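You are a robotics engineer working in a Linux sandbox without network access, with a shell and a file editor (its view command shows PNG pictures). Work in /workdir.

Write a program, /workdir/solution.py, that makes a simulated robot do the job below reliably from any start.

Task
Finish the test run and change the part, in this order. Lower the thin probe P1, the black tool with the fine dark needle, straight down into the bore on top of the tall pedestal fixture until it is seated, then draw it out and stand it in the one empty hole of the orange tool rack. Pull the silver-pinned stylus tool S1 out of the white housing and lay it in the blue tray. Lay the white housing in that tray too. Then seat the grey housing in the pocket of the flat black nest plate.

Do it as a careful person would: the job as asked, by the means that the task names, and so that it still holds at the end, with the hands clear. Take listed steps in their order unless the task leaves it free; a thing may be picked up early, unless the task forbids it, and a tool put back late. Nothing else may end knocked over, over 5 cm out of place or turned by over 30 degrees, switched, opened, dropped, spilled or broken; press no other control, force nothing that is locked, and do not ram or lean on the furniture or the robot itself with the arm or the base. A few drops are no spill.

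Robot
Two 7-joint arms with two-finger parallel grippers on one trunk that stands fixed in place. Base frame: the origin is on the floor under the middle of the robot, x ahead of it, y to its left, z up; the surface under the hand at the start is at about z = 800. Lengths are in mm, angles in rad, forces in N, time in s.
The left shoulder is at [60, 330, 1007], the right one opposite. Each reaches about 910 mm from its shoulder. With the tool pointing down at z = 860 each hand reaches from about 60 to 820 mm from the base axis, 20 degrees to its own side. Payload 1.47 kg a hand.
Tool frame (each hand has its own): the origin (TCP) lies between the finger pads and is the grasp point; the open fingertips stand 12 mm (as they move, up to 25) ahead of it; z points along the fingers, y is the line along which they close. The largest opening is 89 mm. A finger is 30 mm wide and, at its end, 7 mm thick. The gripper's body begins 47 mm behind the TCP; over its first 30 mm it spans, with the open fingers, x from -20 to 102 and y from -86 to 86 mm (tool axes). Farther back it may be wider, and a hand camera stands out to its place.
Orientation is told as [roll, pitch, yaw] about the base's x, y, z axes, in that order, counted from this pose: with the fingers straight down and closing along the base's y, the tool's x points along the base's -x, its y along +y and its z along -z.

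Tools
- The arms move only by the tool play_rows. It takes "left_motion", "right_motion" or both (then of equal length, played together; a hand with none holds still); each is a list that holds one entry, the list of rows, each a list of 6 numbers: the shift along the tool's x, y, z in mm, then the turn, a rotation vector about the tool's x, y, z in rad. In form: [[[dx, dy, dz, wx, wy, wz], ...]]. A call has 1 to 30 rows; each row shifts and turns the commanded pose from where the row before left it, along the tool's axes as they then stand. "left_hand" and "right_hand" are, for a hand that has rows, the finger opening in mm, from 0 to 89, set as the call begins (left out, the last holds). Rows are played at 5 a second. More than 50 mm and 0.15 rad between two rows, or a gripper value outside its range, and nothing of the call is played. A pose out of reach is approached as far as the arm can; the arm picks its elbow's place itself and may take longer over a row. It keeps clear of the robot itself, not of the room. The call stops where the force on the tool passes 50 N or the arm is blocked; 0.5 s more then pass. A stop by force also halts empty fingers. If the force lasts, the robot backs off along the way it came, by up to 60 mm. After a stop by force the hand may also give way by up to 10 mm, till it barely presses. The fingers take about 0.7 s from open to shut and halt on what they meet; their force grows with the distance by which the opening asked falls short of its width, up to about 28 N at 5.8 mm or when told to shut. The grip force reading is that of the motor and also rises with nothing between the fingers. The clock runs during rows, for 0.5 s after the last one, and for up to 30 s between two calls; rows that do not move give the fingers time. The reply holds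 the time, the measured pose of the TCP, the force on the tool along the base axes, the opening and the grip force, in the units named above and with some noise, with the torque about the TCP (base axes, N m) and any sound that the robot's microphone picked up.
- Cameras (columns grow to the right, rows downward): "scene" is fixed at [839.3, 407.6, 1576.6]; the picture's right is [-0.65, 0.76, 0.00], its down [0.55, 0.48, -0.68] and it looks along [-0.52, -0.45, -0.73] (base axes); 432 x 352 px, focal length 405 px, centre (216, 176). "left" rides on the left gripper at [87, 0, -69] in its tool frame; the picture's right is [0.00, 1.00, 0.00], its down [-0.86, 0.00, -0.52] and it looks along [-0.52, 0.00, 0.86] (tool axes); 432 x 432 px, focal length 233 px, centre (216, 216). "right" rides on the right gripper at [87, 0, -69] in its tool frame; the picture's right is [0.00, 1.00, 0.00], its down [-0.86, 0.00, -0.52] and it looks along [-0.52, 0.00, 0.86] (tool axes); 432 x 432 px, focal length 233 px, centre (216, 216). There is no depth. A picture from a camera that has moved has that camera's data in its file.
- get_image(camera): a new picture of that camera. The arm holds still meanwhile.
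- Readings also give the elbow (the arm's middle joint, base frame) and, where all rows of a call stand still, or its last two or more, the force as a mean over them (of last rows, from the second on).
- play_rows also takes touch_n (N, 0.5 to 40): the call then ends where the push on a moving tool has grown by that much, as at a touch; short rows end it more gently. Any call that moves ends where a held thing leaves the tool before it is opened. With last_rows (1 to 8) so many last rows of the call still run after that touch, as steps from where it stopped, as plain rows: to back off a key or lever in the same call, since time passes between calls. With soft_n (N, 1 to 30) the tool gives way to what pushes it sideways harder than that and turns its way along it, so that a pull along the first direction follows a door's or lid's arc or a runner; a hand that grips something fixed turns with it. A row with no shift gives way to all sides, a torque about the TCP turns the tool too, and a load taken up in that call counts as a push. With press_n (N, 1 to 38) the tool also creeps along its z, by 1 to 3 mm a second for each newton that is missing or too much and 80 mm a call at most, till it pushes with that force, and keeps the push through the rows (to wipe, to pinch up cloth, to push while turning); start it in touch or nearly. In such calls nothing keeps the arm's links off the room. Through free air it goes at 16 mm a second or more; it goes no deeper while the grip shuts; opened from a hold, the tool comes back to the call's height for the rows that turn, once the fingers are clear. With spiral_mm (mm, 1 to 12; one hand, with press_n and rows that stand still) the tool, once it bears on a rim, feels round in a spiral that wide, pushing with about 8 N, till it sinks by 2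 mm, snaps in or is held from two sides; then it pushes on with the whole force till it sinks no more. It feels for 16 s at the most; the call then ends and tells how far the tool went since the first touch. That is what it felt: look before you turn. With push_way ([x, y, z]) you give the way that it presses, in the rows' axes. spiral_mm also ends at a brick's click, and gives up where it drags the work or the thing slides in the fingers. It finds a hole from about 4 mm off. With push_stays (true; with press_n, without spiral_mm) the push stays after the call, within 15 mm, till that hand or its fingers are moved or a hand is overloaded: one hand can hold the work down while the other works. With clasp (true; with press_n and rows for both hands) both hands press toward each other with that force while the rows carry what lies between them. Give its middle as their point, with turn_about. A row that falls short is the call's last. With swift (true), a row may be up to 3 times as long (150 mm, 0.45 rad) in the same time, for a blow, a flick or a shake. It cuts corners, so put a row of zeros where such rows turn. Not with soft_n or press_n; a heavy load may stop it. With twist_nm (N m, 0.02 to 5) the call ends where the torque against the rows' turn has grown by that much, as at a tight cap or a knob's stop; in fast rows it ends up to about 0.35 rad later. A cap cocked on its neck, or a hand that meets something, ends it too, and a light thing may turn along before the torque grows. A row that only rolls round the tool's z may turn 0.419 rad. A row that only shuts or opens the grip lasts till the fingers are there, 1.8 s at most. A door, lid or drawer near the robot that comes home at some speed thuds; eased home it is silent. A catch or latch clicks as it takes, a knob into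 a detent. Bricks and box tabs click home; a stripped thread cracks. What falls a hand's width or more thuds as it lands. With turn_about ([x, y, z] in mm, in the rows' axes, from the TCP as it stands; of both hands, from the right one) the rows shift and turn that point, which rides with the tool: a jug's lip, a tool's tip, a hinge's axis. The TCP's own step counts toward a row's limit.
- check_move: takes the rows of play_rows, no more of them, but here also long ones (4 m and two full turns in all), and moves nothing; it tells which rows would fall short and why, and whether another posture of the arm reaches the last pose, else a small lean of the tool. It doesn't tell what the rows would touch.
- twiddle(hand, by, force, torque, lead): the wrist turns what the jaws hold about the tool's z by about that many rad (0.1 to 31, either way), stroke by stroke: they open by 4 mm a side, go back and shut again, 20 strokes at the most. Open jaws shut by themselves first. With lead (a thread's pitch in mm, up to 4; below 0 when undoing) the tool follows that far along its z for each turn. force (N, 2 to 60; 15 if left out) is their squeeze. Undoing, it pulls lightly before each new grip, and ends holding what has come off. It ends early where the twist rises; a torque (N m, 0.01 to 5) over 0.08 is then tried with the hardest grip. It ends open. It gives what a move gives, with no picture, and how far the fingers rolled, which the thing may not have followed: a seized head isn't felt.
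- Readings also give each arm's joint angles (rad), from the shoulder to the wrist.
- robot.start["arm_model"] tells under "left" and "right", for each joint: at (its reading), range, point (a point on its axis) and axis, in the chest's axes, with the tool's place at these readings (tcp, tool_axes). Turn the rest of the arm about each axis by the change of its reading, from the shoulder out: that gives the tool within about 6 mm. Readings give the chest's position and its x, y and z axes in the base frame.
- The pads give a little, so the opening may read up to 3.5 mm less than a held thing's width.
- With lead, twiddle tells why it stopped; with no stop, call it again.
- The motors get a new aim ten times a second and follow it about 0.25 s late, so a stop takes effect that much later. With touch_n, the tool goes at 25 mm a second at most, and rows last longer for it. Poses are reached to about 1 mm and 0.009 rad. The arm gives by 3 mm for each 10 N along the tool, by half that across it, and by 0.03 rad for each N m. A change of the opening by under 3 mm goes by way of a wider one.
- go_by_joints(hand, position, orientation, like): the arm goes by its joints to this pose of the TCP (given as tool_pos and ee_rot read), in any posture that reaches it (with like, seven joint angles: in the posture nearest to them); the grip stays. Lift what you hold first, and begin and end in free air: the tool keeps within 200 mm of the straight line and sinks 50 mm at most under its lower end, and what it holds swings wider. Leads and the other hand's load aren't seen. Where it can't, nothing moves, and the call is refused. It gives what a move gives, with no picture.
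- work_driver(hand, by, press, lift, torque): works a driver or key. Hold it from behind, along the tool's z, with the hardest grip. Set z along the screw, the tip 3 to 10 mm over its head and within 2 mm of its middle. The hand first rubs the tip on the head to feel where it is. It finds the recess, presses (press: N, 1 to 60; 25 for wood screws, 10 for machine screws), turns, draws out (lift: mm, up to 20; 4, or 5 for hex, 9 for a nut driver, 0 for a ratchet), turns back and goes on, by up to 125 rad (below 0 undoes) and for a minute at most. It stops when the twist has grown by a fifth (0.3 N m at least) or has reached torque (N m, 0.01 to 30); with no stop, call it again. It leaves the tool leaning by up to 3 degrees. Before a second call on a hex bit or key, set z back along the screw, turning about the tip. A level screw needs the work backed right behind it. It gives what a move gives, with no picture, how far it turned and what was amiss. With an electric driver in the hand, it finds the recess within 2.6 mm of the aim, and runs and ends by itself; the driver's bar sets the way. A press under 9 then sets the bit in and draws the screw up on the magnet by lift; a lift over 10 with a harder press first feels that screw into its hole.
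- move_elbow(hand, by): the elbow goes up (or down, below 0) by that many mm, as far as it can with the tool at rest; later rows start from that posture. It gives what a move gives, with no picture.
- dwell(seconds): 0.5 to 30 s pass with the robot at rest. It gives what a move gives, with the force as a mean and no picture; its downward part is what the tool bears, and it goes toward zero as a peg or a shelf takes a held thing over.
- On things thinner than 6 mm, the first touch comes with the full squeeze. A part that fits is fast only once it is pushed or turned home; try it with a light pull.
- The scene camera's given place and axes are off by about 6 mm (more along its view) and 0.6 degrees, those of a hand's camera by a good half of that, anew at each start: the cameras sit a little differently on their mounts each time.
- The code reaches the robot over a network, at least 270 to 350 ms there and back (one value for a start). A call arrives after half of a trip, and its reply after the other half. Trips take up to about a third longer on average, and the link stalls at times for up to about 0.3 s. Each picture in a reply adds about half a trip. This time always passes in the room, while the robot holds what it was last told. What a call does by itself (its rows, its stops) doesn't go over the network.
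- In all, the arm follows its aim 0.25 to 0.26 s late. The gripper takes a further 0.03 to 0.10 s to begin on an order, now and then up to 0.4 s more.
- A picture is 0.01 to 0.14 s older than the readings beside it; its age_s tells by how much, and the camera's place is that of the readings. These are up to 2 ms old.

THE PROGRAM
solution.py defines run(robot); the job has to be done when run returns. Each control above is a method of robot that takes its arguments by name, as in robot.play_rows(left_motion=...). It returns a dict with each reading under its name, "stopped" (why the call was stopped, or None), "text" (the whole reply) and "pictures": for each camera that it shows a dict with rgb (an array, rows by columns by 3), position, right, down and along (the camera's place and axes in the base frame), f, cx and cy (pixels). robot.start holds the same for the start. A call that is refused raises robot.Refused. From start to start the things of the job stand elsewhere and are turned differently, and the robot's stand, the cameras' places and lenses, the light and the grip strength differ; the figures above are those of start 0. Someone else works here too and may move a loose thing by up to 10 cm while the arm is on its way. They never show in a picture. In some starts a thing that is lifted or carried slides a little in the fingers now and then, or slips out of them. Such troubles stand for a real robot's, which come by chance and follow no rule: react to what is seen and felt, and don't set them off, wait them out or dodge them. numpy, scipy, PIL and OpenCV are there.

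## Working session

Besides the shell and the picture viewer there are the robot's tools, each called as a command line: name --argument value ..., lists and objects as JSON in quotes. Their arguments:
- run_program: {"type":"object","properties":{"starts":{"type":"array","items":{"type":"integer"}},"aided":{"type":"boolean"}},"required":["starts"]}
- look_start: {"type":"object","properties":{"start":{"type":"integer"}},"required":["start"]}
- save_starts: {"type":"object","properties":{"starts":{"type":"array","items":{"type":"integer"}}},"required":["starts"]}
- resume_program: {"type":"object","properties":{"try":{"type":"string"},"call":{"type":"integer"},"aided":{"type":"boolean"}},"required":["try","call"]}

Start 0 reads:
time: 0.0
left_tool_pos: [359.4, 155.4, 1100.9]
left_ee_rot: [0.0, 0.0, 0.0]
left_contact_force: [0.1, -0.2, -0.1]
left_moment: [0.0, 0.02, -0.02]
left_width: 88.6
left_finger_force: 0.1
left_joint angles: [1.314, -0.55, -0.565, 2.068, -0.283, 1.552, -2.32]
left_elbow: [57.4, 451.7, 1278.8]
right_tool_pos: [407.1, -220.1, 1098.4]
right_ee_rot: [0.0, 0.0, 0.0]
right_contact_force: [-0.4, 0.1, -0.5]
right_moment: [0.01, -0.03, -0.03]
right_width: 88.8
right_finger_force: 0.1
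right_joint angles: [1.375, -0.6, -0.761, 2.021, -0.4, 1.58, -2.435]
right_elbow: [70.0, -466.6, 1270.5]
chest position: [0.0, 0.1, 1007.1]
chest axes: [[1.0, -0.0002, 0.0], [0.0002, 1.0, 0.0], [0.0, 0.0, 1.0]]
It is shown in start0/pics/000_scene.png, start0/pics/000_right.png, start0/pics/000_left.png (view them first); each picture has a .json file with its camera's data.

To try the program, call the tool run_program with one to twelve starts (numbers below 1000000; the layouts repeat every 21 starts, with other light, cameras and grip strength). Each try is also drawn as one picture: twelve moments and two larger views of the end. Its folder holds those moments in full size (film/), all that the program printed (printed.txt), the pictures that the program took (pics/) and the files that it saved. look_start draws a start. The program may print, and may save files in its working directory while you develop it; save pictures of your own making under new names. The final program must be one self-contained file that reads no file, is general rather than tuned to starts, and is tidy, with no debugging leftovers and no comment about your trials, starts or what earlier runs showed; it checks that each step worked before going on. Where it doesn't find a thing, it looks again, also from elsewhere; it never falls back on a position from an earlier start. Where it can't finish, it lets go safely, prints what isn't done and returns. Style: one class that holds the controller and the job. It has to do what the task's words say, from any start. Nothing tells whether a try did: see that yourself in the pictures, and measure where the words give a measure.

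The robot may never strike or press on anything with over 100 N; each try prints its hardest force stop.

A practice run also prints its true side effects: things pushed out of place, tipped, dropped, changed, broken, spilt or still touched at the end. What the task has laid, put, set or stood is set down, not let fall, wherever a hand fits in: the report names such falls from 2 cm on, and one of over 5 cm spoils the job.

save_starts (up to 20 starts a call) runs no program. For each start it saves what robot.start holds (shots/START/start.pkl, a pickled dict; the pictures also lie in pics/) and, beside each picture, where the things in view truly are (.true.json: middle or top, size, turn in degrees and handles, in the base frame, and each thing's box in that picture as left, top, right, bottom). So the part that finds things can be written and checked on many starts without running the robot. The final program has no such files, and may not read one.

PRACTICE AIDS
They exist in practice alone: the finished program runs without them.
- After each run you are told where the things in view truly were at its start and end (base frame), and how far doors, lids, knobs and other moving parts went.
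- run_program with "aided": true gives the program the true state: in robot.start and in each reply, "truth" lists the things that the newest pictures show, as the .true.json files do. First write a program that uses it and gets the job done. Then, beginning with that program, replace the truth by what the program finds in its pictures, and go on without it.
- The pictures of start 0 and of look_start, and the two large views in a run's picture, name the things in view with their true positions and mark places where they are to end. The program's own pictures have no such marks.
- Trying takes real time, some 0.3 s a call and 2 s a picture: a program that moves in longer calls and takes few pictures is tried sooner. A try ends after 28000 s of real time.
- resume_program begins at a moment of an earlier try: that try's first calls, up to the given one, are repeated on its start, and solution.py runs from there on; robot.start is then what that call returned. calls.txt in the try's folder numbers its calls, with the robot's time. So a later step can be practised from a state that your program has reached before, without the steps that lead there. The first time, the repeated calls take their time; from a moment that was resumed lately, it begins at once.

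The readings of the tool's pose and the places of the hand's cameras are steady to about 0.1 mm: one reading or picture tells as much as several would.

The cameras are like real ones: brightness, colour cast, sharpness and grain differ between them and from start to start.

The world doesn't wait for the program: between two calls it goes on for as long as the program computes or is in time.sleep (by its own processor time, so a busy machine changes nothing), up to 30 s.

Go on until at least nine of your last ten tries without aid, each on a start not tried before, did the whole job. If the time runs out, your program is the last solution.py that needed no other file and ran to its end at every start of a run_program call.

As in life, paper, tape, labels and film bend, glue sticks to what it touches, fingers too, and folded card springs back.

```bash
cd /workdir; ls -laR . | head -50; cat start0/pics/*.json; nproc; python3 -V; python3 -c "import cv2, scipy, numpy; print(cv2.__version__, scipy.__version__, numpy.__version__)"
```

```text
.:
total 16
drwxr-xr-x  4 agent agent 4096 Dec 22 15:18 .
drwxr-xr-x 22 root  root  4096 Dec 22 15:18 ..
drwxr-xr-x  2 agent agent 4096 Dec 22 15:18 pics
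drwxr-xr-x  3 agent agent 4096 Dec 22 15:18 start0

./pics:
total 8
drwxr-xr-x 2 agent agent 4096 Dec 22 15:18 .
drwxr-xr-x 4 agent agent 4096 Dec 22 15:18 ..

./start0:
total 12
drwxr-xr-x 3 agent agent 4096 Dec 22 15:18 .
drwxr-xr-x 4 agent agent 4096 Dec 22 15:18 ..
drwxr-xr-x 2 agent agent 4096 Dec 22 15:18 pics

./start0/pics:
total 672
drwxr-xr-x 2 agent agent   4096 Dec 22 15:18 .
drwxr-xr-x 3 agent agent   4096 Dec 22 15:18 ..
-rw-r--r-- 1 agent agent    192 Jan  1  1970 000_left.json
-rw-r--r-- 1 agent agent 216324 Jan  1  1970 000_left.png
-rw-r--r-- 1 agent agent    193 Jan  1  1970 000_right.json
-rw-r--r-- 1 agent agent 223925 Jan  1  1970 000_right.png
-rw-r--r-- 1 agent agent    195 Jan  1  1970 000_scene.json
-rw-r--r-- 1 agent agent 221674 Jan  1  1970 000_scene.png
{"position": [272.9, 155.8, 1169.1], "right": [-0.0013, 1.0, 0.0008], "down": [0.8563, 0.0007, 0.5165], "along": [0.5165, 0.0013, -0.8563], "f": 232.9, "cx": 216.0, "cy": 216.0, "age_s": 0.04}{"position": [320.1, -219.3, 1168.5], "right": [-0.0011, 1.0, 0.0008], "down": [0.8561, 0.0006, 0.5168], "along": [0.5168, 0.0012, -0.8561], "f": 232.9, "cx": 216.0, "cy": 216.0, "age_s": 0.02}{"position": [839.3, 407.6, 1576.6], "right": [-0.6528, 0.7575, 0.0], "down": [0.5529, 0.4765, -0.6836], "along": [-0.5178, -0.4462, -0.7299], "f": 404.9, "cx": 216.0, "cy": 176.0, "age_s": 0.02}2
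Python 3.13.15
4.12.0 1.16.1 2.3.5
```

View /workdir/start0/pics/000_scene.png

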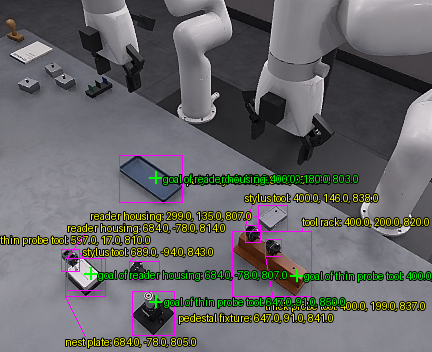

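View /workdir/start0/pics/000_right.png

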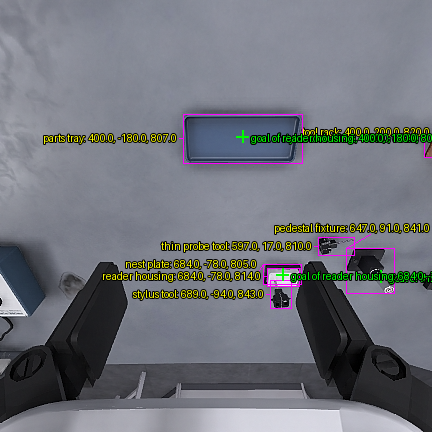

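View /workdir/start0/pics/000_left.png

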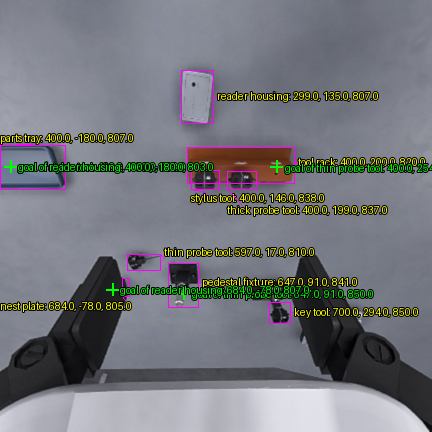

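save_starts --starts '[0,1,2,3,4,5,6,7,8,9,10,11,12,13,14,15,16,17,18,19]'

```text
shots/0: start.pkl, pics/000_scene.true.json, pics/000_right.true.json, pics/000_left.true.json
shots/1: start.pkl, pics/000_scene.true.json, pics/000_right.true.json, pics/000_left.true.json
shots/2: start.pkl, pics/000_scene.true.json, pics/000_right.true.json, pics/000_left.true.json
shots/3: start.pkl, pics/000_scene.true.json, pics/000_right.true.json, pics/000_left.true.json
shots/4: start.pkl, pics/000_scene.true.json, pics/000_right.true.json, pics/000_left.true.json
shots/5: start.pkl, pics/000_scene.true.json, pics/000_right.true.json, pics/000_left.true.json
shots/6: start.pkl, pics/000_scene.true.json, pics/000_right.true.json, pics/000_left.true.json
shots/7: start.pkl, pics/000_scene.true.json, pics/000_right.true.json, pics/000_left.true.json
shots/8: start.pkl, pics/000_scene.true.json, pics/000_right.true.json, pics/000_left.true.json
shots/9: start.pkl, pics/000_scene.true.json, pics/000_right.true.json, pics/000_left.true.json
shots/10: start.pkl, pics/000_scene.true.json, pics/000_right.true.json, pics/000_left.true.json
shots/11: start.pkl, pics/000_scene.true.json, pics/000_right.true.json, pics/000_left.true.json
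shots/12: start.pkl, pics/000_scene.true.json, pics/000_right.true.json, pics/000_left.true.json
shots/13: start.pkl, pics/000_scene.true.json, pics/000_right.true.json, pics/000_left.true.json
shots/14: start.pkl, pics/000_scene.true.json, pics/000_right.true.json, pics/000_left.true.json
shots/15: start.pkl, pics/000_scene.true.json, pics/000_right.true.json, pics/000_left.true.json
shots/16: start.pkl, pics/000_scene.true.json, pics/000_right.true.json, pics/000_left.true.json
shots/17: start.pkl, pics/000_scene.true.json, pics/000_right.true.json, pics/000_left.true.json
shots/18: start.pkl, pics/000_scene.true.json, pics/000_right.true.json, pics/000_left.true.json
shots/19: start.pkl, pics/000_scene.true.json, pics/000_right.true.json, pics/000_left.true.json
```

```bash
cd /workdir; ls -R shots/0; cat shots/0/pics/000_scene.true.json; echo; python3 -c "
import pickle
s=pickle.load(open('shots/0/start.pkl','rb'))
for k,v in s.items():
    if k=='pictures':
        for c,p in v.items(): print(c,{a:(b if a!='rgb' else b.shape) for a,b in p.items()})
    else: print(k,v)
"
```

```text
shots/0:
pics
start.pkl

shots/0/pics:
000_left.json
000_left.png
000_left.true.json
000_right.json
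000_right.png
000_right.true.json
000_scene.json
000_scene.png
000_scene.true.json
{"time_s": 0.0, "things": [{"name": "thin probe tool", "centre": [597.0, 17.0, 810.0], "size": [41.0, 20.0, 64.0], "yaw": -164.0, "tilt": 90, "foot_top_z": [800.0, 820.0], "box": [129, 261, 159, 279]}, {"name": "pedestal fixture bore", "top": [647.0, 91.0, 850.0], "size": [4.0, 4.0], "yaw": -90.0}, {"name": "left tool rack hole", "top": [400.0, 254.0, 804.0], "size": [5.0, 5.0], "yaw": -90.0}, {"name": "stylus tool", "centre": [689.0, -94.0, 843.0], "size": [39.0, 21.0, 69.0], "yaw": -84.0, "tilt": 0, "foot_top_z": [809.0, 878.0], "box": [61, 249, 79, 271]}, {"name": "blue parts tray", "top": [400.0, -180.0, 803.0], "size": [160.0, 60.0], "yaw": -90.0}, {"name": "reader housing", "centre": [684.0, -78.0, 814.0], "size": [62.0, 40.0, 15.0], "yaw": -90.0, "tilt": 0, "foot_top_z": [807.0, 821.0], "box": [67, 258, 101, 290]}, {"name": "reader housing", "centre": [299.0, 135.0, 807.0], "size": [62.0, 40.0, 15.0], "yaw": 172.0, "tilt": 0, "foot_top_z": [800.0, 814.0], "box": [258, 205, 287, 231]}, {"name": "nest plate pocket", "top": [684.0, -78.0, 807.0], "size": [64.0, 42.0], "yaw": -90.0}, {"name": "stylus tool", "centre": [400.0, 146.0, 838.0], "size": [39.0, 21.0, 69.0], "yaw": -90.0, "tilt": 0, "foot_top_z": [804.0, 873.0], "box": [245, 225, 260, 242]}, {"name": "thick probe tool", "centre": [400.0, 199.0, 837.0], "size": [41.0, 20.0, 67.0], "yaw": -90.0, "tilt": 1, "foot_top_z": [803.0, 872.0], "box": [265, 239, 281, 256]}, {"name": "tool rack", "centre": [400.0, 200.0, 820.0], "size": [168.0, 60.0, 40.0], "yaw": -90.0, "tilt": 0, "foot_top_z": [800.0, 840.0], "box": [232, 231, 311, 296]}, {"name": "parts tray", "centre": [400.0, -180.0, 807.0], "size": [170.0, 70.0, 14.0], "yaw": -90.0,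 "tilt": 0, "foot_top_z": [800.0, 814.0], "box": [119, 155, 182, 202]}, {"name": "pedestal fixture", "centre": [647.0, 91.0, 841.0], "size": [61.0, 58.0, 82.0], "yaw": -90.0, "tilt": 0, "foot_top_z": [800.0, 882.0], "box": [132, 291, 174, 335]}, {"name": "nest plate", "centre": [684.0, -78.0, 805.0], "size": [72.0, 52.0, 9.0], "yaw": -90.0, "tilt": 0, "foot_top_z": [800.0, 809.0], "box": [65, 258, 105, 296]}, {"name": "key tool", "centre": [700.0, 294.0, 850.0], "size": [43.0, 21.0, 62.0], "yaw": -90.0, "tilt": 2, "foot_top_z": [819.0, 882.0]}]}
stopped None
text time: 0.0
left_tool_pos: [359.4, 155.4, 1100.9]
left_ee_rot: [0.0, 0.0, 0.0]
left_contact_force: [0.1, -0.2, -0.1]
left_moment: [0.0, 0.02, -0.02]
left_width: 88.6
left_finger_force: 0.1
left_joint angles: [1.314, -0.55, -0.565, 2.068, -0.283, 1.552, -2.32]
left_elbow: [57.4, 451.7, 1278.8]
right_tool_pos: [407.1, -220.1, 1098.4]
right_ee_rot: [0.0, 0.0, 0.0]
right_contact_force: [-0.4, 0.1, -0.5]
right_moment: [0.01, -0.03, -0.03]
right_width: 88.8
right_finger_force: 0.1
right_joint angles: [1.375, -0.6, -0.761, 2.021, -0.4, 1.58, -2.435]
right_elbow: [70.0, -466.6, 1270.5]
chest position: [0.0, 0.1, 1007.1]
chest axes: [[1.0, -0.0002, 0.0], [0.0002, 1.0, 0.0], [0.0, 0.0, 1.0]]
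time 0.0
left_tool_pos [359.4, 155.4, 1100.9]
left_ee_rot [0.0, 0.0, 0.0]
left_contact_force [0.1, -0.2, -0.1]
left_moment [0.0, 0.02, -0.02]
left_width 88.6
left_finger_force 0.1
left_joint angles [1.314, -0.55, -0.565, 2.068, -0.283, 1.552, -2.32]
left_elbow [57.4, 451.7, 1278.8]
right_tool_pos [407.1, -220.1, 1098.4]
right_ee_rot [0.0, 0.0, 0.0]
right_contact_force [-0.4, 0.1, -0.5]
right_moment [0.01, -0.03, -0.03]
right_width 88.8
right_finger_force 0.1
right_joint angles [1.375, -0.6, -0.761, 2.021, -0.4, 1.58, -2.435]
right_elbow [70.0, -466.6, 1270.5]
chest position [0.0, 0.1, 1007.1]
chest axes [[1.0, -0.0002, 0.0], [0.0002, 1.0, 0.0], [0.0, 0.0, 1.0]]
scene {'position': array([ 839.3,  407.6, 1576.6]), 'right': array([-0.6528,  0.7575,  0.    ]), 'down': array([ 0.5529,  0.4765, -0.6836]), 'along': array([-0.5178, -0.4462, -0.7299]), 'f': 404.9, 'cx': 216.0, 'cy': 176.0, 'age_s': 0.02, 'rgb': (352, 432, 3)}
right {'position': array([ 320.1, -219.3, 1168.5]), 'right': array([-1.1e-03,  1.0e+00,  8.0e-04]), 'down': array([8.561e-01, 6.000e-04, 5.168e-01]), 'along': array([ 0.5168,  0.0012, -0.8561]), 'f': 232.9, 'cx': 216.0, 'cy': 216.0, 'age_s': 0.02, 'rgb': (432, 432, 3)}
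left {'position': array([ 272.9,  155.8, 1169.1]), 'right': array([-1.3e-03,  1.0e+00,  8.0e-04]), 'down': array([8.563e-01, 7.000e-04, 5.165e-01]), 'along': array([ 0.5165,  0.0013, -0.8563]), 'f': 232.9, 'cx': 216.0, 'cy': 216.0, 'age_s': 0.04, 'rgb': (432, 432, 3)}
arm_model {'left': {'at': [1.31353, -0.54891, -0.56601, 2.06822, -0.28362, 1.5509, -2.31902], 'range': [[-3.05433, 3.05433], [-2.02458, 2.05949], [-3.05433, 3.05433], [-0.05236, 3.15905], [-3.05433, 3.05433], [-1.65806, 3.10669], [-3.05433, 3.05433]], 'point': [[60.0, 330.0, 0.0], [60.0, 330.0, 0.0], [21.1, 477.8, 250.0], [58.0, 448.5, 273.1], [307.8, 211.1, 340.6], [307.8, 211.1, 340.6], [359.5, 155.4, 243.6]], 'axis': [[0.0, 0.0, -1.0], [0.9671, 0.2544, 0.0], [0.1328, -0.5046, -0.8531], [0.6999, 0.6572, -0.2798], [-0.6801, 0.7328, 0.0201], [0.733, 0.6803, -0.0001], [0.0001, -0.0001, 1.0]], 'slides': [False, False, False, False, False, False, False], 'tcp': [359.5, 155.4, 93.8], 'tool_axes': [[-1.0, 0.0001, 0.0002], [0.0001, 1.0, 0.0001], [-0.0001, 0.0001, -1.0]]}, 'right': {'at': [1.37619, -0.59987, -0.76044, 2.02092, -0.39985, 1.57987, -2.43508], 'range': [[-3.05433, 3.05433], [-2.02458, 2.05949], [-3.05433, 3.05433], [-0.05236, 3.15905], [-3.05433, 3.05433], [-1.65806, 3.10669], [-3.05433, 3.05433]], 'point': [[60.0, -330.0, 0.0], [60.0, -330.0, 0.0], [28.0, -492.3, 241.8], [69.6, -468.5, 263.3], [349.2, -269.5, 337.9], [349.2, -269.5, 337.9], [407.0, -220.2, 240.9]], 'axis': [[0.0, 0.0, 1.0], [-0.9811, 0.1934, 0.0], [-0.1092, -0.5539, 0.8254], [-0.6008, 0.6983, 0.3891], [0.7606, 0.6492, 0.0092], [-0.6492, 0.7606, -0.0002], [0.0002, -0.0001, -1.0]], 'slides': [False, False, False, False, False, False, False], 'tcp': [407.0, -220.2, 91.1], 'tool_axes': [[-1.0, 0.0001, -0.0002], [0.0001, 1.0, -0.0001], [0.0002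, -0.0001, -1.0]]}}
```

save_starts --starts '[20,21,22,42]'

```text
shots/20: start.pkl, pics/000_scene.true.json, pics/000_right.true.json, pics/000_left.true.json
shots/21: start.pkl, pics/000_scene.true.json, pics/000_right.true.json, pics/000_left.true.json
shots/22: start.pkl, pics/000_scene.true.json, pics/000_right.true.json, pics/000_left.true.json
shots/42: start.pkl, pics/000_scene.true.json, pics/000_right.true.json, pics/000_left.true.json
```

```bash
cd /workdir; mkdir -p dev; cat > dev/truth.py <<'E'
import json,glob,pickle
def truth(s):
    d={}
    for c in ['scene','left','right']:
        for t in json.load(open(f'/workdir/shots/{s}/pics/000_{c}.true.json'))['things']:
            p=tuple(t.get('centre',t.get('top')))
            d[(t['name'],p)]=t
    return list(d.values())
if __name__=='__main__':
  for s in list(range(23))+[42]:
    st=pickle.load(open(f'/workdir/shots/{s}/start.pkl','rb'))
    print('==',s,st['left_tool_pos'],st['right_tool_pos'],st['chest position'],st['pictures']['scene']['position'])
    for t in sorted(truth(s),key=lambda t:t['name']):
        print('  ',t['name'],[int(x) for x in t.get('centre',t.get('top'))],[int(x) for x in t['size']],int(t['yaw']),t.get('tilt',''),t.get('foot_top_z',''), t.get('handles',''))
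E
python3 dev/truth.py | head -130
```

```text
== 0 [359.4, 155.4, 1100.9] [407.1, -220.1, 1098.4] [0.0, 0.1, 1007.1] [ 839.3  407.6 1576.6]
   blue parts tray [400, -180, 803] [160, 60] -90   
   key tool [700, 294, 850] [43, 21, 62] -90 2 [819.0, 882.0] 
   left tool rack hole [400, 254, 804] [5, 5] -90   
   nest plate [684, -78, 805] [72, 52, 9] -90 0 [800.0, 809.0] 
   nest plate pocket [684, -78, 807] [64, 42] -90   
   parts tray [400, -180, 807] [170, 70, 14] -90 0 [800.0, 814.0] 
   pedestal fixture [647, 91, 841] [61, 58, 82] -90 0 [800.0, 882.0] 
   pedestal fixture bore [647, 91, 850] [4, 4] -90   
   reader housing [684, -78, 814] [62, 40, 15] -90 0 [807.0, 821.0] 
   reader housing [299, 135, 807] [62, 40, 15] 172 0 [800.0, 814.0] 
   stylus tool [689, -94, 843] [39, 21, 69] -84 0 [809.0, 878.0] 
   stylus tool [400, 146, 838] [39, 21, 69] -90 0 [804.0, 873.0] 
   thick probe tool [400, 199, 837] [41, 20, 67] -90 1 [803.0, 872.0] 
   thin probe tool [597, 17, 810] [41, 20, 64] -164 90 [800.0, 820.0] 
   tool rack [400, 200, 820] [168, 60, 40] -90 0 [800.0, 840.0] 
== 1 [351.3, 173.0, 1139.8] [358.8, -156.9, 1137.9] [-0.2, -0.0, 1007.1] [ 880.2  317.  1633.1]
   blue parts tray [450, -180, 803] [160, 60] -90   
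   left tool rack hole [450, 254, 804] [5, 5] -90   
   nest plate pocket [734, -78, 807] [64, 42] -90   
   parts tray [450, -180, 807] [170, 70, 14] -90 0 [800.0, 814.0] 
   pedestal fixture bore [697, 91, 850] [4, 4] -90   
   reader housing [734, -78, 814] [62, 40, 15] -90 0 [807.0, 821.0] 
   reader housing [350, 183, 807] [62, 40, 15] -148 0 [800.0, 814.0] 
   stylus tool [739, -94, 843] [39, 21, 69] -84 0 [809.0, 878.0] 
   stylus tool [450, 146, 838] [39, 21, 69] -90 0 [804.0, 873.0] 
   thick probe tool [450, 199, 837] [41, 20, 67] -90 1 [803.0, 872.0] 
   thin probe tool [647, 17, 810] [41, 20, 64] -164 90 [800.0, 820.0] 
   tool rack [450, 200, 820] [168, 60, 40] -90 0 [800.0, 840.0] 
== 2 [357.5, 159.5, 1106.5] [371.4, -124.5, 1113.5] [0.0, -0.2, 1006.9] [ 873.5  453.8 1571.6]
   blue parts tray [450, -130, 803] [160, 60] -90   
   left tool rack hole [450, 304, 804] [5, 5] -90   
   nest plate pocket [734, -28, 807] [64, 42] -90   
   parts tray [450, -130, 807] [170, 70, 14] -90 0 [800.0, 814.0] 
   pedestal fixture [697, 141, 841] [61, 58, 82] -90 0 [800.0, 882.0] 
   pedestal fixture bore [697, 141, 850] [4, 4] -90   
   reader housing [734, -28, 814] [62, 40, 15] -90 0 [807.0, 821.0] 
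   reader housing [254, 164, 807] [62, 40, 15] 134 0 [800.0, 814.0] 
   stylus tool [739, -44, 843] [39, 21, 69] -84 0 [809.0, 878.0] 
   stylus tool [450, 196, 838] [39, 21, 69] -90 0 [804.0, 873.0] 
   thick probe tool [450, 249, 837] [41, 20, 67] -90 1 [803.0, 872.0] 
   thin probe tool [647, 67, 810] [41, 20, 64] -164 90 [800.0, 820.0] 
   tool rack [450, 250, 820] [168, 60, 40] -90 0 [800.0, 840.0] 
== 3 [368.9, 130.9, 1155.0] [343.5, -187.8, 1119.2] [0.0, -0.2, 1007.1] [1067.5  372.7 1944.3]
   blue parts tray [450, -180, 803] [160, 60] -90   
   left tool rack hole [450, 254, 804] [5, 5] -90   
   nest plate pocket [734, -78, 807] [64, 42] -90   
   parts tray [450, -180, 807] [170, 70, 14] -90 0 [800.0, 814.0] 
   pedestal fixture bore [697, 91, 850] [4, 4] -90   
   reader housing [734, -78, 814] [62, 40, 15] -90 0 [807.0, 821.0] 
   reader housing [352, -53, 807] [62, 40, 15] -114 0 [800.0, 814.0] 
   stylus tool [739, -94, 843] [39, 21, 69] -84 0 [809.0, 878.0] 
   stylus tool [450, 146, 838] [39, 21, 69] -90 0 [804.0, 873.0] 
   thick probe tool [450, 199, 837] [41, 20, 67] -90 1 [803.0, 872.0] 
   thin probe tool [647, 17, 810] [41, 20, 64] -164 90 [800.0, 820.0] 
   tool rack [450, 200, 820] [168, 60, 40] -90 0 [800.0, 840.0] 
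== 4 [382.0, 85.8, 1092.9] [382.8, -259.6, 1095.6] [-0.0, 0.1, 1007.1] [1008.6  221.2 1530.3]
   blue parts tray [400, -230, 803] [160, 60] -90   
   key tool [700, 244, 850] [43, 21, 62] -90 2 [819.0, 882.0] 
   left tool rack hole [400, 204, 804] [5, 5] -90   
   nest plate [684, -128, 805] [72, 52, 9] -90 0 [800.0, 809.0] 
   nest plate pocket [684, -128, 807] [64, 42] -90   
   parts tray [400, -230, 807] [170, 70, 14] -90 0 [800.0, 814.0] 
   pedestal fixture [647, 41, 841] [61, 58, 82] -90 0 [800.0, 882.0] 
   pedestal fixture bore [647, 41, 850] [4, 4] -90   
   reader housing [684, -128, 814] [62, 40, 15] -90 0 [807.0, 821.0] 
   reader housing [261, 45, 807] [62, 40, 15] -135 0 [800.0, 814.0] 
   stylus tool [689, -144, 843] [39, 21, 69] -84 0 [809.0, 878.0] 
   stylus tool [400, 96, 838] [39, 21, 69] -90 0 [804.0, 873.0] 
   thick probe tool [400, 149, 837] [41, 20, 67] -90 1 [803.0, 872.0] 
   thin probe tool [597, -33, 810] [41, 20, 64] -164 90 [800.0, 820.0] 
   tool rack [400, 150, 820] [168, 60, 40] -90 0 [800.0, 840.0] 
== 5 [376.0, 108.7, 1085.8] [346.2, -183.0, 1120.7] [-0.0, 0.0, 1006.9] [1178.7  207.8 1387.9]
   blue parts tray [450, -230, 803] [160, 60] -90   
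   left tool rack hole [450, 204, 804] [5, 5] -90   
   nest plate pocket [734, -128, 807] [64, 42] -90   
   parts tray [450, -230, 807] [170, 70, 14] -90 0 [800.0, 814.0] 
   pedestal fixture [697, 41, 841] [61, 58, 82] -90 0 [800.0, 882.0] 
   pedestal fixture bore [697, 41, 850] [4, 4] -90   
   reader housing [734, -128, 814] [62, 40, 15] -90 0 [807.0, 821.0] 
   reader housing [259, -182, 807] [62, 40, 15] 9 0 [800.0, 814.0] 
   stylus tool [739, -144, 843] [39, 21, 69] -84 0 [809.0, 878.0] 
   stylus tool [450, 96, 838] [39, 21, 69] -90 0 [804.0, 873.0] 
   thick probe tool [450, 149, 837] [41, 20, 67] -90 1 [803.0, 872.0] 
   thin probe tool [647, -33, 810] [41, 20, 64] -164 90 [800.0, 820.0] 
   tool rack [450, 150, 820] [168, 60, 40] -90 0 [800.0, 840.0] 
== 6 [462.9, 237.5, 1066.1] [355.5, -164.3, 1161.0] [-0.1, 0.0, 1007.0] [ 943.1  -83.4 1631.7]
   blue parts tray [400, -180, 803] [160, 60] -90   
   key tool [700, 294, 850] [43, 21, 62] -90 2 [819.0, 882.0] 
   left tool rack hole [400, 254, 804] [5, 5] -90   
   nest plate pocket [684, -77, 807] [64, 42] -90   
   parts tray [400, -180, 807] [170, 70, 14] -90 0 [800.0, 814.0] 
   pedestal fixture [647, 91, 841] [61, 58, 82] -90 0 [800.0, 882.0] 
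   pedestal fixture bore [647, 91, 850] [4, 4] -90   
   reader housing [684, -77, 814] [62, 40, 15] -90 0 [807.0, 821.0] 
   reader housing [265, 218, 807] [62, 40, 15] 46 0 [800.0, 814.0] 
   rotary fixture [700, 284, 820] [73, 52, 40] -90 0 [800.0, 840.0] 
   stylus tool [689, -94, 843] [39, 21, 69] -84 0 [809.0, 878.0] 
   stylus tool [400, 146, 838] [39, 21, 69] -90 0 [804.0, 873.0] 
   thick probe tool [400, 199, 837] [41, 20, 67] -90 1 [803.0, 872.0] 
   thin probe tool [597, 17, 810] [41, 20, 64] -164 90 [800.0, 820.0] 
   tool rack [400, 200, 820] [168, 60, 40] -90 0 [800.0, 840.0] 
== 7 [384.0, 76.0, 1149.4] [339.4, -195.1, 1150.4] [-0.1, -0.2, 1006.9] [1142.9  486.6 1777. ]
   blue parts tray [400, -230, 803] [160, 60] -90   
   left tool rack hole [400, 204, 804] [5, 5] -90   
   nest plate pocket [684, -128, 807] [64, 42] -90   
   parts tray [400, -230, 807] [170, 70, 14] -90 0 [800.0, 814.0] 
   pedestal fixture [647, 41, 841] [61, 58, 82] -90 0 [800.0, 882.0] 
   pedestal fixture bore [647, 41, 850] [4, 4] -90   
   reader housing [684, -128, 814] [62, 40, 15] -90 0 [807.0, 821.0] 
   reader housing [219, 82, 807] [62, 40, 15] 7 0 [800.0, 814.0] 
   stylus tool [689, -144, 843] [39, 21, 69] -84 0 [809.0, 878.0] 
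   stylus tool [400, 96, 838] [39, 21, 69] -90 0 [804.0, 873.0] 
   thick probe tool [400, 149, 837] [41, 20, 67] -90 1 [803.0, 872.0] 
   thin probe tool [597, -33, 810] [41, 20, 64] -164 90 [800.0, 820.0] 
   tool rack [400, 150, 820] [168, 60, 40] -90 0 [800.0, 840.0] 
== 8 [426.4, 180.3, 1069.9] [376.8, -106.3, 1167.1] [0.1, -0.2, 1007.1] [ 967.   473.1 1442.9]
   blue parts tray [400, -130, 803] [160, 60] -90   
   key tool [700, 344, 850] [43, 21, 62] -90 2 [819.0, 882.0] 
   left tool rack hole [400, 304, 804] [5, 5] -90   
   nest plate [684, -28, 805] [72, 52, 9] -90 0 [800.0, 809.0] 
   nest plate pocket [684, -28, 807] [64, 42] -90   
   parts tray [400, -130, 807] [170, 70, 14] -90 0 [800.0, 814.0] 
   pedestal fixture [647, 141, 841] [61, 58, 82] -90 0 [800.0, 882.0] 
   pedestal fixture bore [647, 141, 850] [4, 4] -90   
   reader housing [684, -28, 814] [62, 40, 15] -90 0 [807.0, 821.0] 
   reader housing [421, 61, 807] [62, 40, 15] -154 0 [800.0, 814.0] 
   rotary fixture [700, 334, 820] [73, 52, 40] -90 0 [800.0, 840.0] 
   stylus tool [689, -44, 843] [39, 21, 69] -84 0 [809.0, 878.0] 
   stylus tool [400, 196, 838] [39, 21, 69] -90 0 [804.0, 873.0] 
```

```bash
cd /workdir; python3 -c "
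from PIL import Image
for c,h in [('scene',352),('left',432),('right',432)]:
  for k in range(2):
    im=Image.new('RGB',(432*4,h*3))
    for i in range(12):
        s=k*12+i
        if s>22: continue
        im.paste(Image.open(f'shots/{s}/pics/000_{c}.png'),(432*(i%4),h*(i//4)))
    im.save(f'dev/m_{c}{k}.png')
"
```

```text
(no output)
```

View /workdir/dev/m_scene0.png

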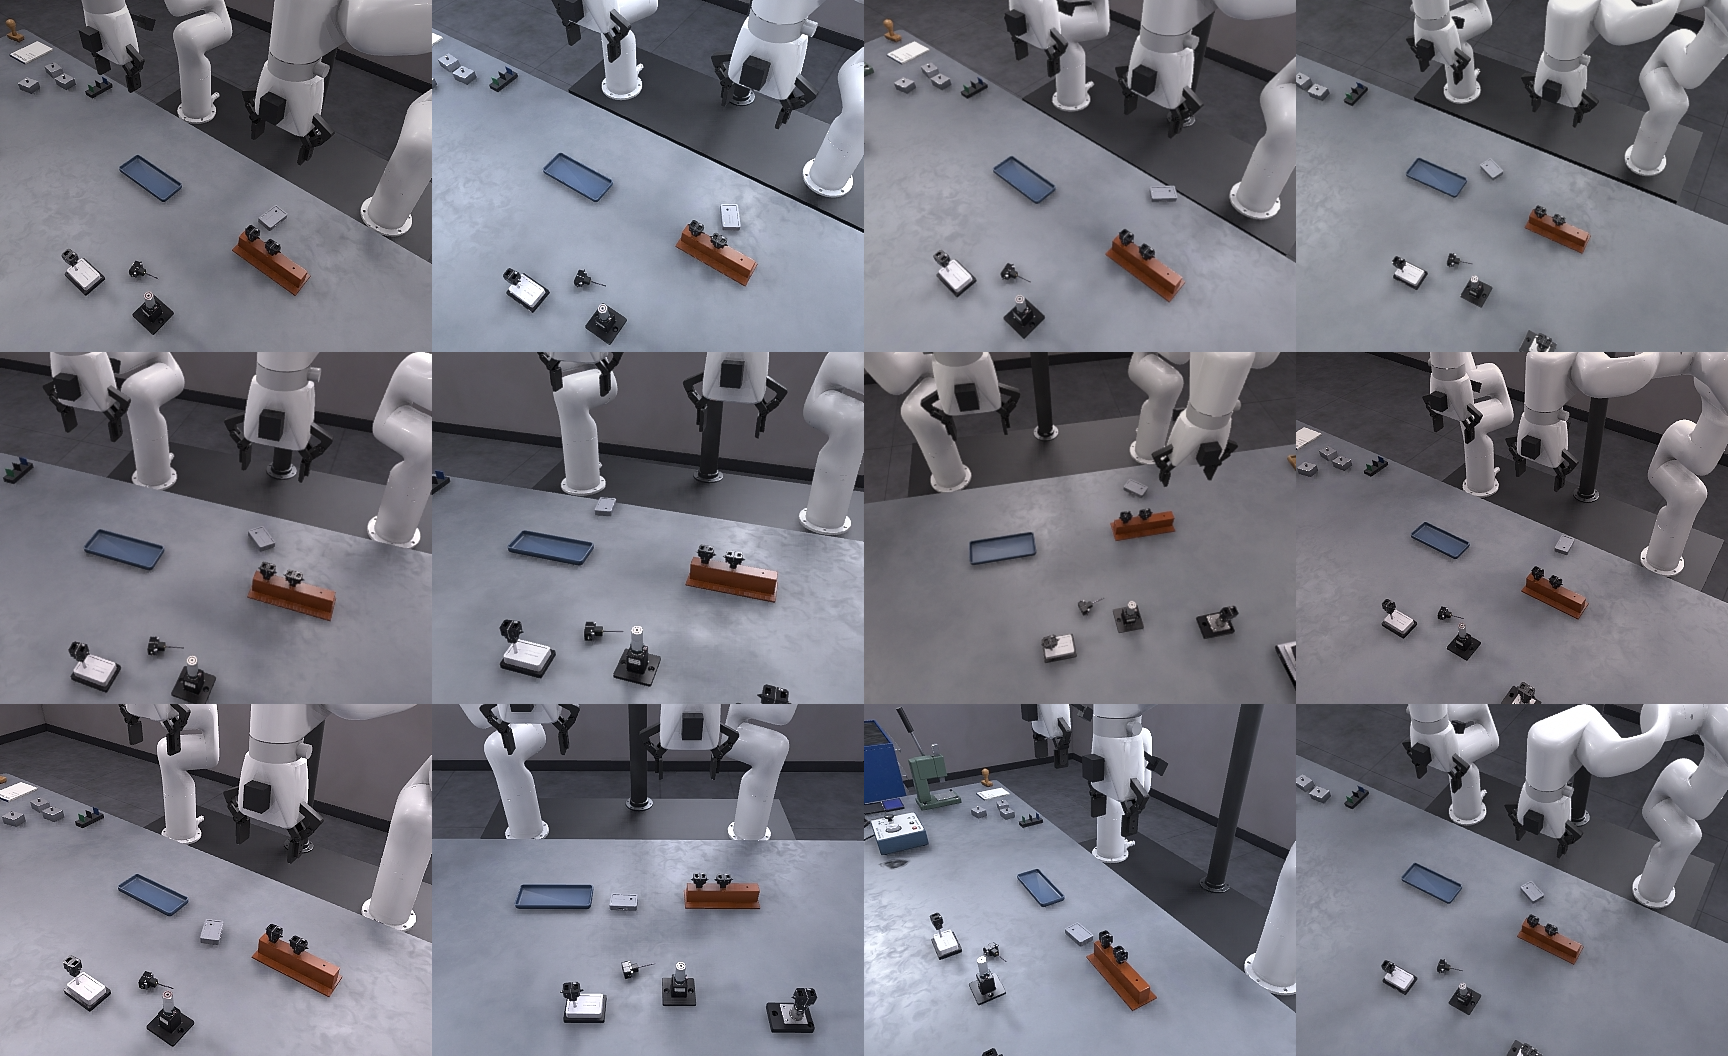

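```bash
cd /workdir; cat > dev/sum.py <<'E'
from truth import *
for s in list(range(23))+[42]:
    st=pickle.load(open(f'/workdir/shots/{s}/start.pkl','rb'))
    T=truth(s)
    o=[]
    for t in sorted(T,key=lambda t:t['name']):
        n=t['name']
        p=[int(x) for x in t.get('centre',t.get('top'))]
        if n in('thin probe tool','pedestal fixture bore','nest plate pocket','parts tray') or 'hole' in n or (n=='reader housing' and p[2]<810):
            o.append(f"{n[:6]}{p[:2]}{int(t['yaw'])}/{t.get('tilt','')}")
    print(s,' '.join(o), st['pictures']['left']['f'],st['pictures']['right']['f'],st['pictures']['scene']['f'])
E
cd dev; python3 sum.py
```

```text
0 left t[400, 254]-90/ nest p[684, -78]-90/ parts [400, -180]-90/0 pedest[647, 91]-90/ reader[299, 135]172/0 thin p[597, 17]-164/90 232.9 232.9 404.9
1 left t[450, 254]-90/ nest p[734, -78]-90/ parts [450, -180]-90/0 pedest[697, 91]-90/ reader[350, 183]-148/0 thin p[647, 17]-164/90 232.9 232.9 425.9
2 left t[450, 304]-90/ nest p[734, -28]-90/ parts [450, -130]-90/0 pedest[697, 141]-90/ reader[254, 164]134/0 thin p[647, 67]-164/90 232.9 232.9 406.6
3 left t[450, 254]-90/ nest p[734, -78]-90/ parts [450, -180]-90/0 pedest[697, 91]-90/ reader[352, -53]-114/0 thin p[647, 17]-164/90 232.9 232.9 483.6
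4 left t[400, 204]-90/ nest p[684, -128]-90/ parts [400, -230]-90/0 pedest[647, 41]-90/ reader[261, 45]-135/0 thin p[597, -33]-164/90 232.9 232.9 468.4
5 left t[450, 204]-90/ nest p[734, -128]-90/ parts [450, -230]-90/0 pedest[697, 41]-90/ reader[259, -182]9/0 thin p[647, -33]-164/90 232.9 232.9 483.6
6 left t[400, 254]-90/ nest p[684, -77]-90/ parts [400, -180]-90/0 pedest[647, 91]-90/ reader[265, 218]46/0 thin p[597, 17]-164/90 232.9 232.9 373.7
7 left t[400, 204]-90/ nest p[684, -128]-90/ parts [400, -230]-90/0 pedest[647, 41]-90/ reader[219, 82]7/0 thin p[597, -33]-164/90 232.9 232.9 483.6
8 left t[400, 304]-90/ nest p[684, -28]-90/ parts [400, -130]-90/0 pedest[647, 141]-90/ reader[421, 61]-154/0 thin p[597, 67]-164/90 232.9 232.9 438.6
9 left t[400, 254]-90/ nest p[684, -77]-90/ parts [400, -180]-90/0 pedest[647, 91]-90/ reader[416, -22]88/0 thin p[597, 17]-164/90 232.9 232.9 424.4
10 left t[400, 254]-90/ nest p[684, -78]-90/ parts [400, -180]-90/0 pedest[647, 91]-90/ reader[408, 48]-83/0 thin p[597, 17]-164/90 232.9 232.9 388.1
11 left t[400, 204]-90/ nest p[684, -127]-90/ parts [400, -230]-90/0 pedest[647, 41]-90/ reader[286, 35]-115/0 thin p[597, -33]-164/90 232.9 232.9 483.6
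12 left t[400, 204]-90/ nest p[684, -128]-90/ parts [400, -230]-90/0 pedest[647, 41]-90/ reader[274, 26]15/0 thin p[597, -33]-164/90 232.9 232.9 483.6
13 left t[400, 304]-90/ nest p[684, -28]-90/ parts [400, -130]-90/0 pedest[647, 141]-90/ reader[374, 101]-33/0 thin p[597, 67]-164/90 232.9 232.9 449.8
14 left t[400, 204]-90/ nest p[684, -128]-90/ parts [400, -230]-90/0 pedest[647, 41]-90/ reader[233, 85]-70/0 thin p[597, -33]-164/90 232.9 232.9 429.9
15 left t[400, 304]-90/ nest p[684, -28]-90/ parts [400, -130]-90/0 pedest[647, 141]-90/ reader[272, 131]-143/0 thin p[597, 67]-164/90 232.9 232.9 472.2
16 left t[400, 204]-90/ nest p[684, -128]-90/ parts [400, -230]-90/0 pedest[647, 41]-90/ reader[296, 140]23/0 thin p[597, -33]-164/90 232.9 232.9 483.6
17 left t[400, 254]-90/ nest p[684, -78]-90/ parts [400, -180]-90/0 pedest[647, 91]-90/ reader[207, 109]-129/0 thin p[597, 17]-164/90 232.9 232.9 384.0
18 left t[400, 304]-90/ nest p[684, -28]-90/ parts [400, -130]-90/0 pedest[647, 141]-90/ reader[198, 93]32/0 thin p[597, 67]-164/90 232.9 232.9 427.5
19 left t[450, 204]-90/ nest p[734, -128]-90/ parts [450, -230]-90/0 pedest[697, 41]-90/ reader[255, -213]-158/0 thin p[647, -33]-164/90 232.9 232.9 483.6
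20 left t[400, 204]-90/ nest p[684, -128]-90/ parts [400, -230]-90/0 pedest[647, 41]-90/ reader[428, -90]-161/0 thin p[597, -33]-164/90 232.9 232.9 483.6
21 left t[400, 254]-90/ nest p[684, -77]-90/ parts [400, -180]-90/0 pedest[647, 91]-90/ reader[299, 135]172/0 thin p[597, 17]-164/90 232.9 232.9 483.4
22 left t[450, 254]-90/ nest p[734, -77]-90/ parts [450, -180]-90/0 pedest[697, 91]-90/ reader[350, 183]-148/0 thin p[647, 17]-164/90 232.9 232.9 483.6
42 left t[400, 254]-90/ nest p[684, -77]-90/ parts [400, -180]-90/0 pedest[647, 91]-90/ reader[299, 135]172/0 thin p[597, 17]-164/90 232.9 232.9 419.0
```

View /workdir/dev/m_left1.png

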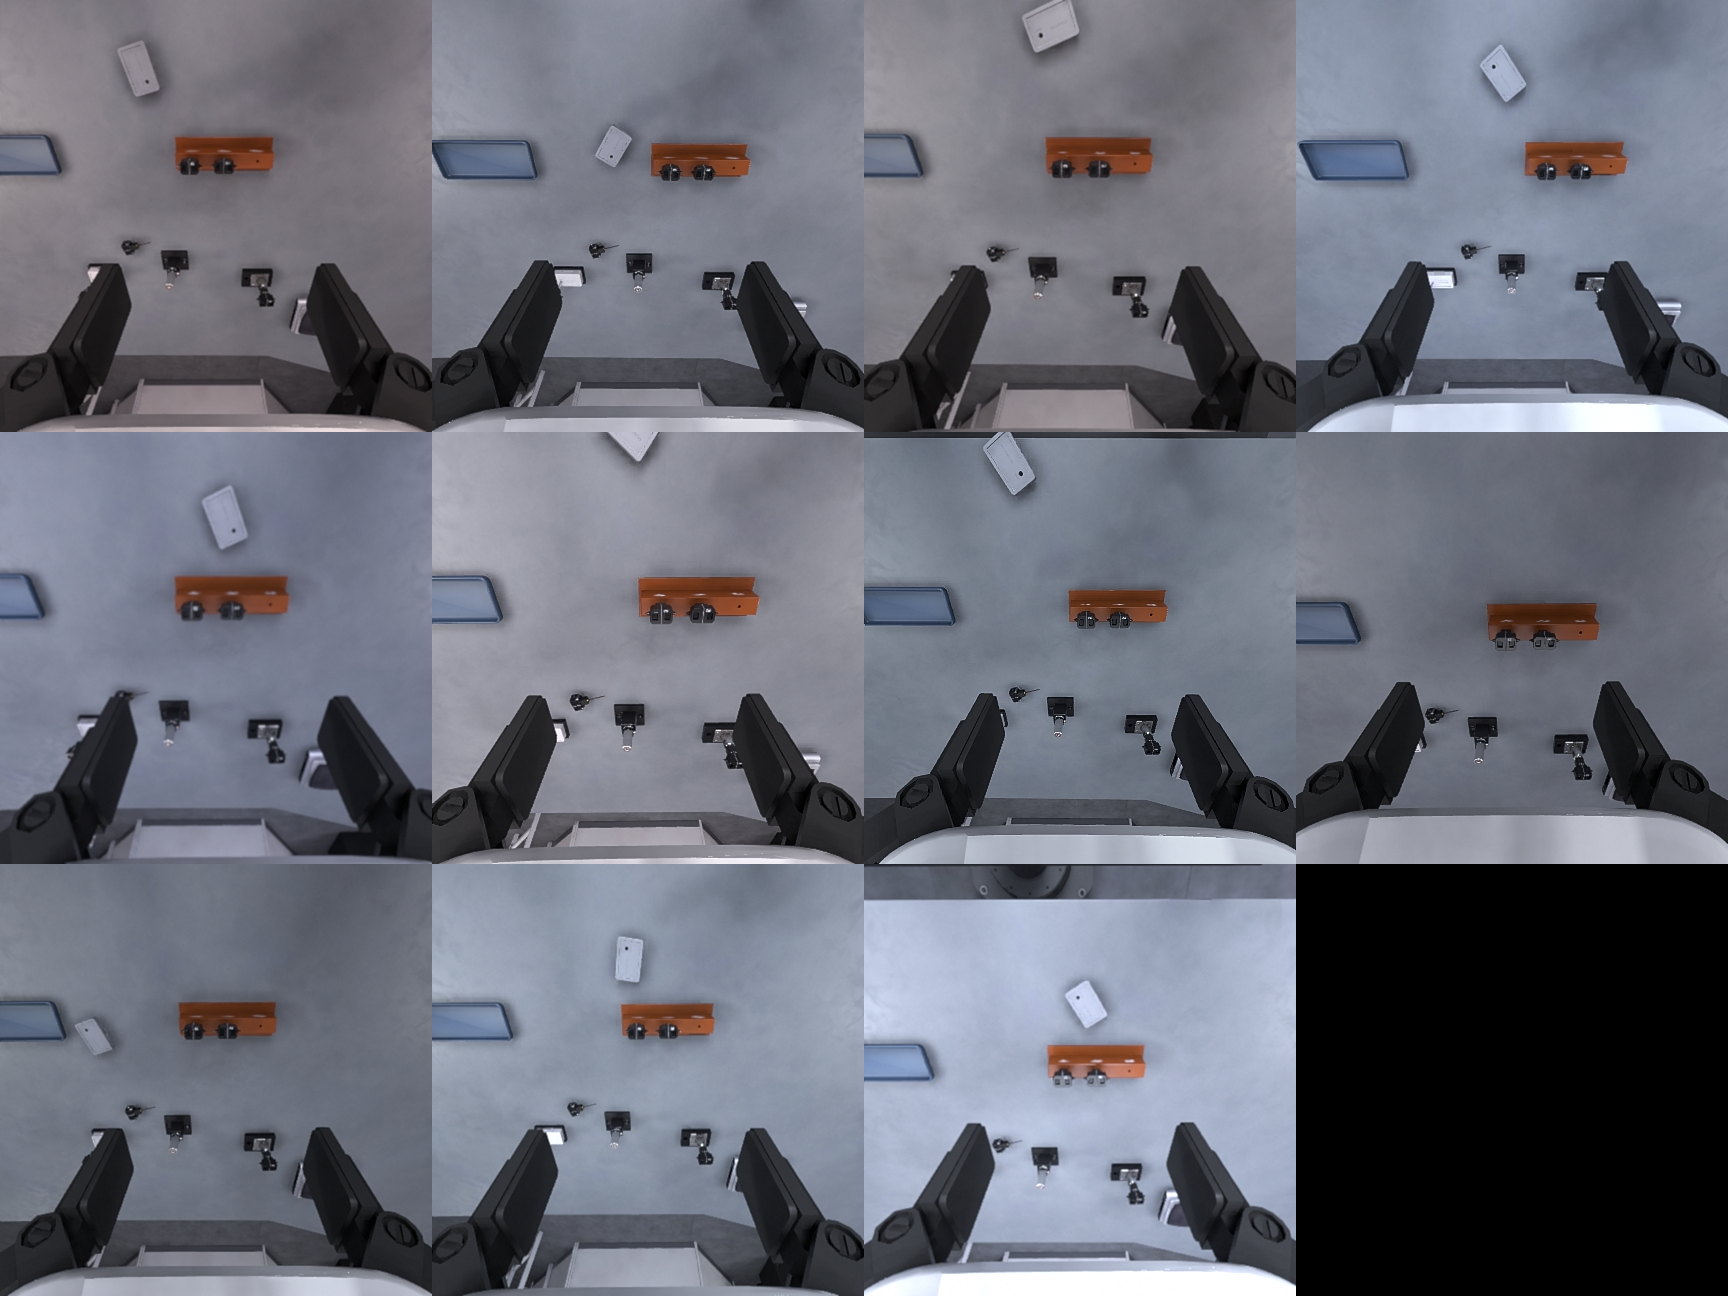

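```bash
cd /workdir; cat > dev/base.py <<'E'
import numpy as np, pickle, time
from scipy.spatial.transform import Rotation as Rot
from PIL import Image
R0=np.diag([-1.,1,-1])
def rpy2R(r): return Rot.from_euler('xyz',r).as_matrix()@R0
def R2rpy(R): return Rot.from_matrix(R@R0).as_euler('xyz')
def Rz(d): return Rot.from_euler('z',d,degrees=True).as_matrix()
def Ry(d): return Rot.from_euler('y',d,degrees=True).as_matrix()
def Rx(d): return Rot.from_euler('x',d,degrees=True).as_matrix()
class B:
    def __init__(s,robot):
        s.r=robot; s.last=robot.start; s.log=[]
        s.mount={}
        for h in('left','right'):
            c=robot.start['pictures'].get(h) or robot.get_image(camera=h)['pictures'][h]
            p,R=s.pose(h)
            s.mount[h]=(R.T@(c['position']-p),R.T@np.array([c['right'],c['down'],c['along']]).T)
    def pose(s,h): return np.array(s.last[h+'_tool_pos']),rpy2R(s.last[h+'_ee_rot'])
    def rows(s,h,p,R,step=40,ang=0.14):
        p0,Ra=s.pose(h)
        if R is None: R=Ra
        w=Rot.from_matrix(Ra.T@R).as_rotvec(); d=np.array(p)-p0
        n=int(max(1,np.ceil(np.linalg.norm(d)/step),np.ceil(np.linalg.norm(w)/ang)))
        return [list(map(float,np.r_[(Ra@Rot.from_rotvec(w*i/n).as_matrix()).T@d/n,w/n])) for i in range(n)]
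    def move(s,h,p,R=None,grip=None,step=40,still=0,**k):
        rows=s.rows(h,p,R,step)+[[0.]*6]*still
        if grip is not None: k[h+'_hand']=grip
        for i in range(0,len(rows),30):
            s.last=s.r.play_rows(**{h+'_motion':[rows[i:i+30]]},**k)
            if s.last['stopped']: print('STOP',s.last['stopped']); break
        q,Q=s.pose(h)
        print(h,'t%.1f'%s.last['time'],'err',np.round(q-p,1),'rot',None if R is None else np.round(Rot.from_matrix(Q@R.T).as_rotvec(),3),'F',s.last[h+'_contact_force'],'w',s.last[h+'_width'],s.last[h+'_finger_force'])
        return s.last
    def grip(s,h,w,n=1):
        s.last=s.r.play_rows(**{h+'_motion':[[[0.]*6]*n],h+'_hand':w})
        print(h,'grip',w,'t%.1f'%s.last['time'],s.last[h+'_width'],s.last[h+'_finger_force'],s.last[h+'_contact_force'],s.last['stopped'])
    def snap(s,c,name):
        s.last=s.r.get_image(camera=c)
        s.log.append((name,c,dict(s.last)))
        Image.fromarray(s.last['pictures'][c]['rgb']).save(f'x_{name}.png')
        return s.last['pictures'][c]
    def view(s,h,target,R,dist,name,row=170):
        t,C=s.mount[h]
        d=C@np.array([0,(row-216)/233,1]); d/=np.linalg.norm(d)
        p=np.array(target)-R@(t+d*dist)
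        s.move(h,p,R); print('  view',name,np.round(p))
        return s.snap(h,name)
    def save(s): pickle.dump(s.log,open('log.pkl','wb'))
E
cat dev/base.py > solution.py; cat >> solution.py <<'E'
def run(robot):
    b=B(robot)
    print(b.mount)
    probe=[597,17,810]
    b.view('left',[299,135,814],Ry(0)@R0,135,'grey',row=130)
    b.move('left',b.pose('left')[0]+[0,0,100])
    b.save()
    b.move('left',[350,330,1100],R0)
    b.view('right',probe,Ry(20)@R0,170,'probe_a',row=150)
    b.view('right',probe,Ry(0)@R0,125,'probe_b',row=216)
    b.move('right',b.pose('right')[0]+[0,0,120])
    b.view('right',[684,-85,840],R0,170,'sty_a',row=216)
    b.view('right',[684,-85,845],Ry(-35)@R0,150,'sty_b',row=216)
    b.view('right',[647,91,882],R0,150,'ped_a',row=130)
    b.view('right',[647,91,860],Ry(-35)@R0,150,'ped_b',row=216)
    b.move('right',[450,-250,1050],R0)
    b.view('left',[400,220,840],R0,160,'rack_a',row=150)
    b.view('left',[400,200,850],Ry(-25)@R0,150,'rack_b',row=216)
    b.view('right',[400,-180,803],R0,200,'tray',row=130)
    print(b.last['text'])
    b.save()
E
python3 - <<'E'
import re
s=open('/workdir/solution.py').read()
s=s.replace("b.view('left',[299,135,814],Ry(0)@R0,135,'grey',row=130)","b.view('left',[299,135,814],Ry(0)@R0,165,'grey',row=130)")
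open('/workdir/solution.py','w').write(s)
E
```

```text
(no output)
```

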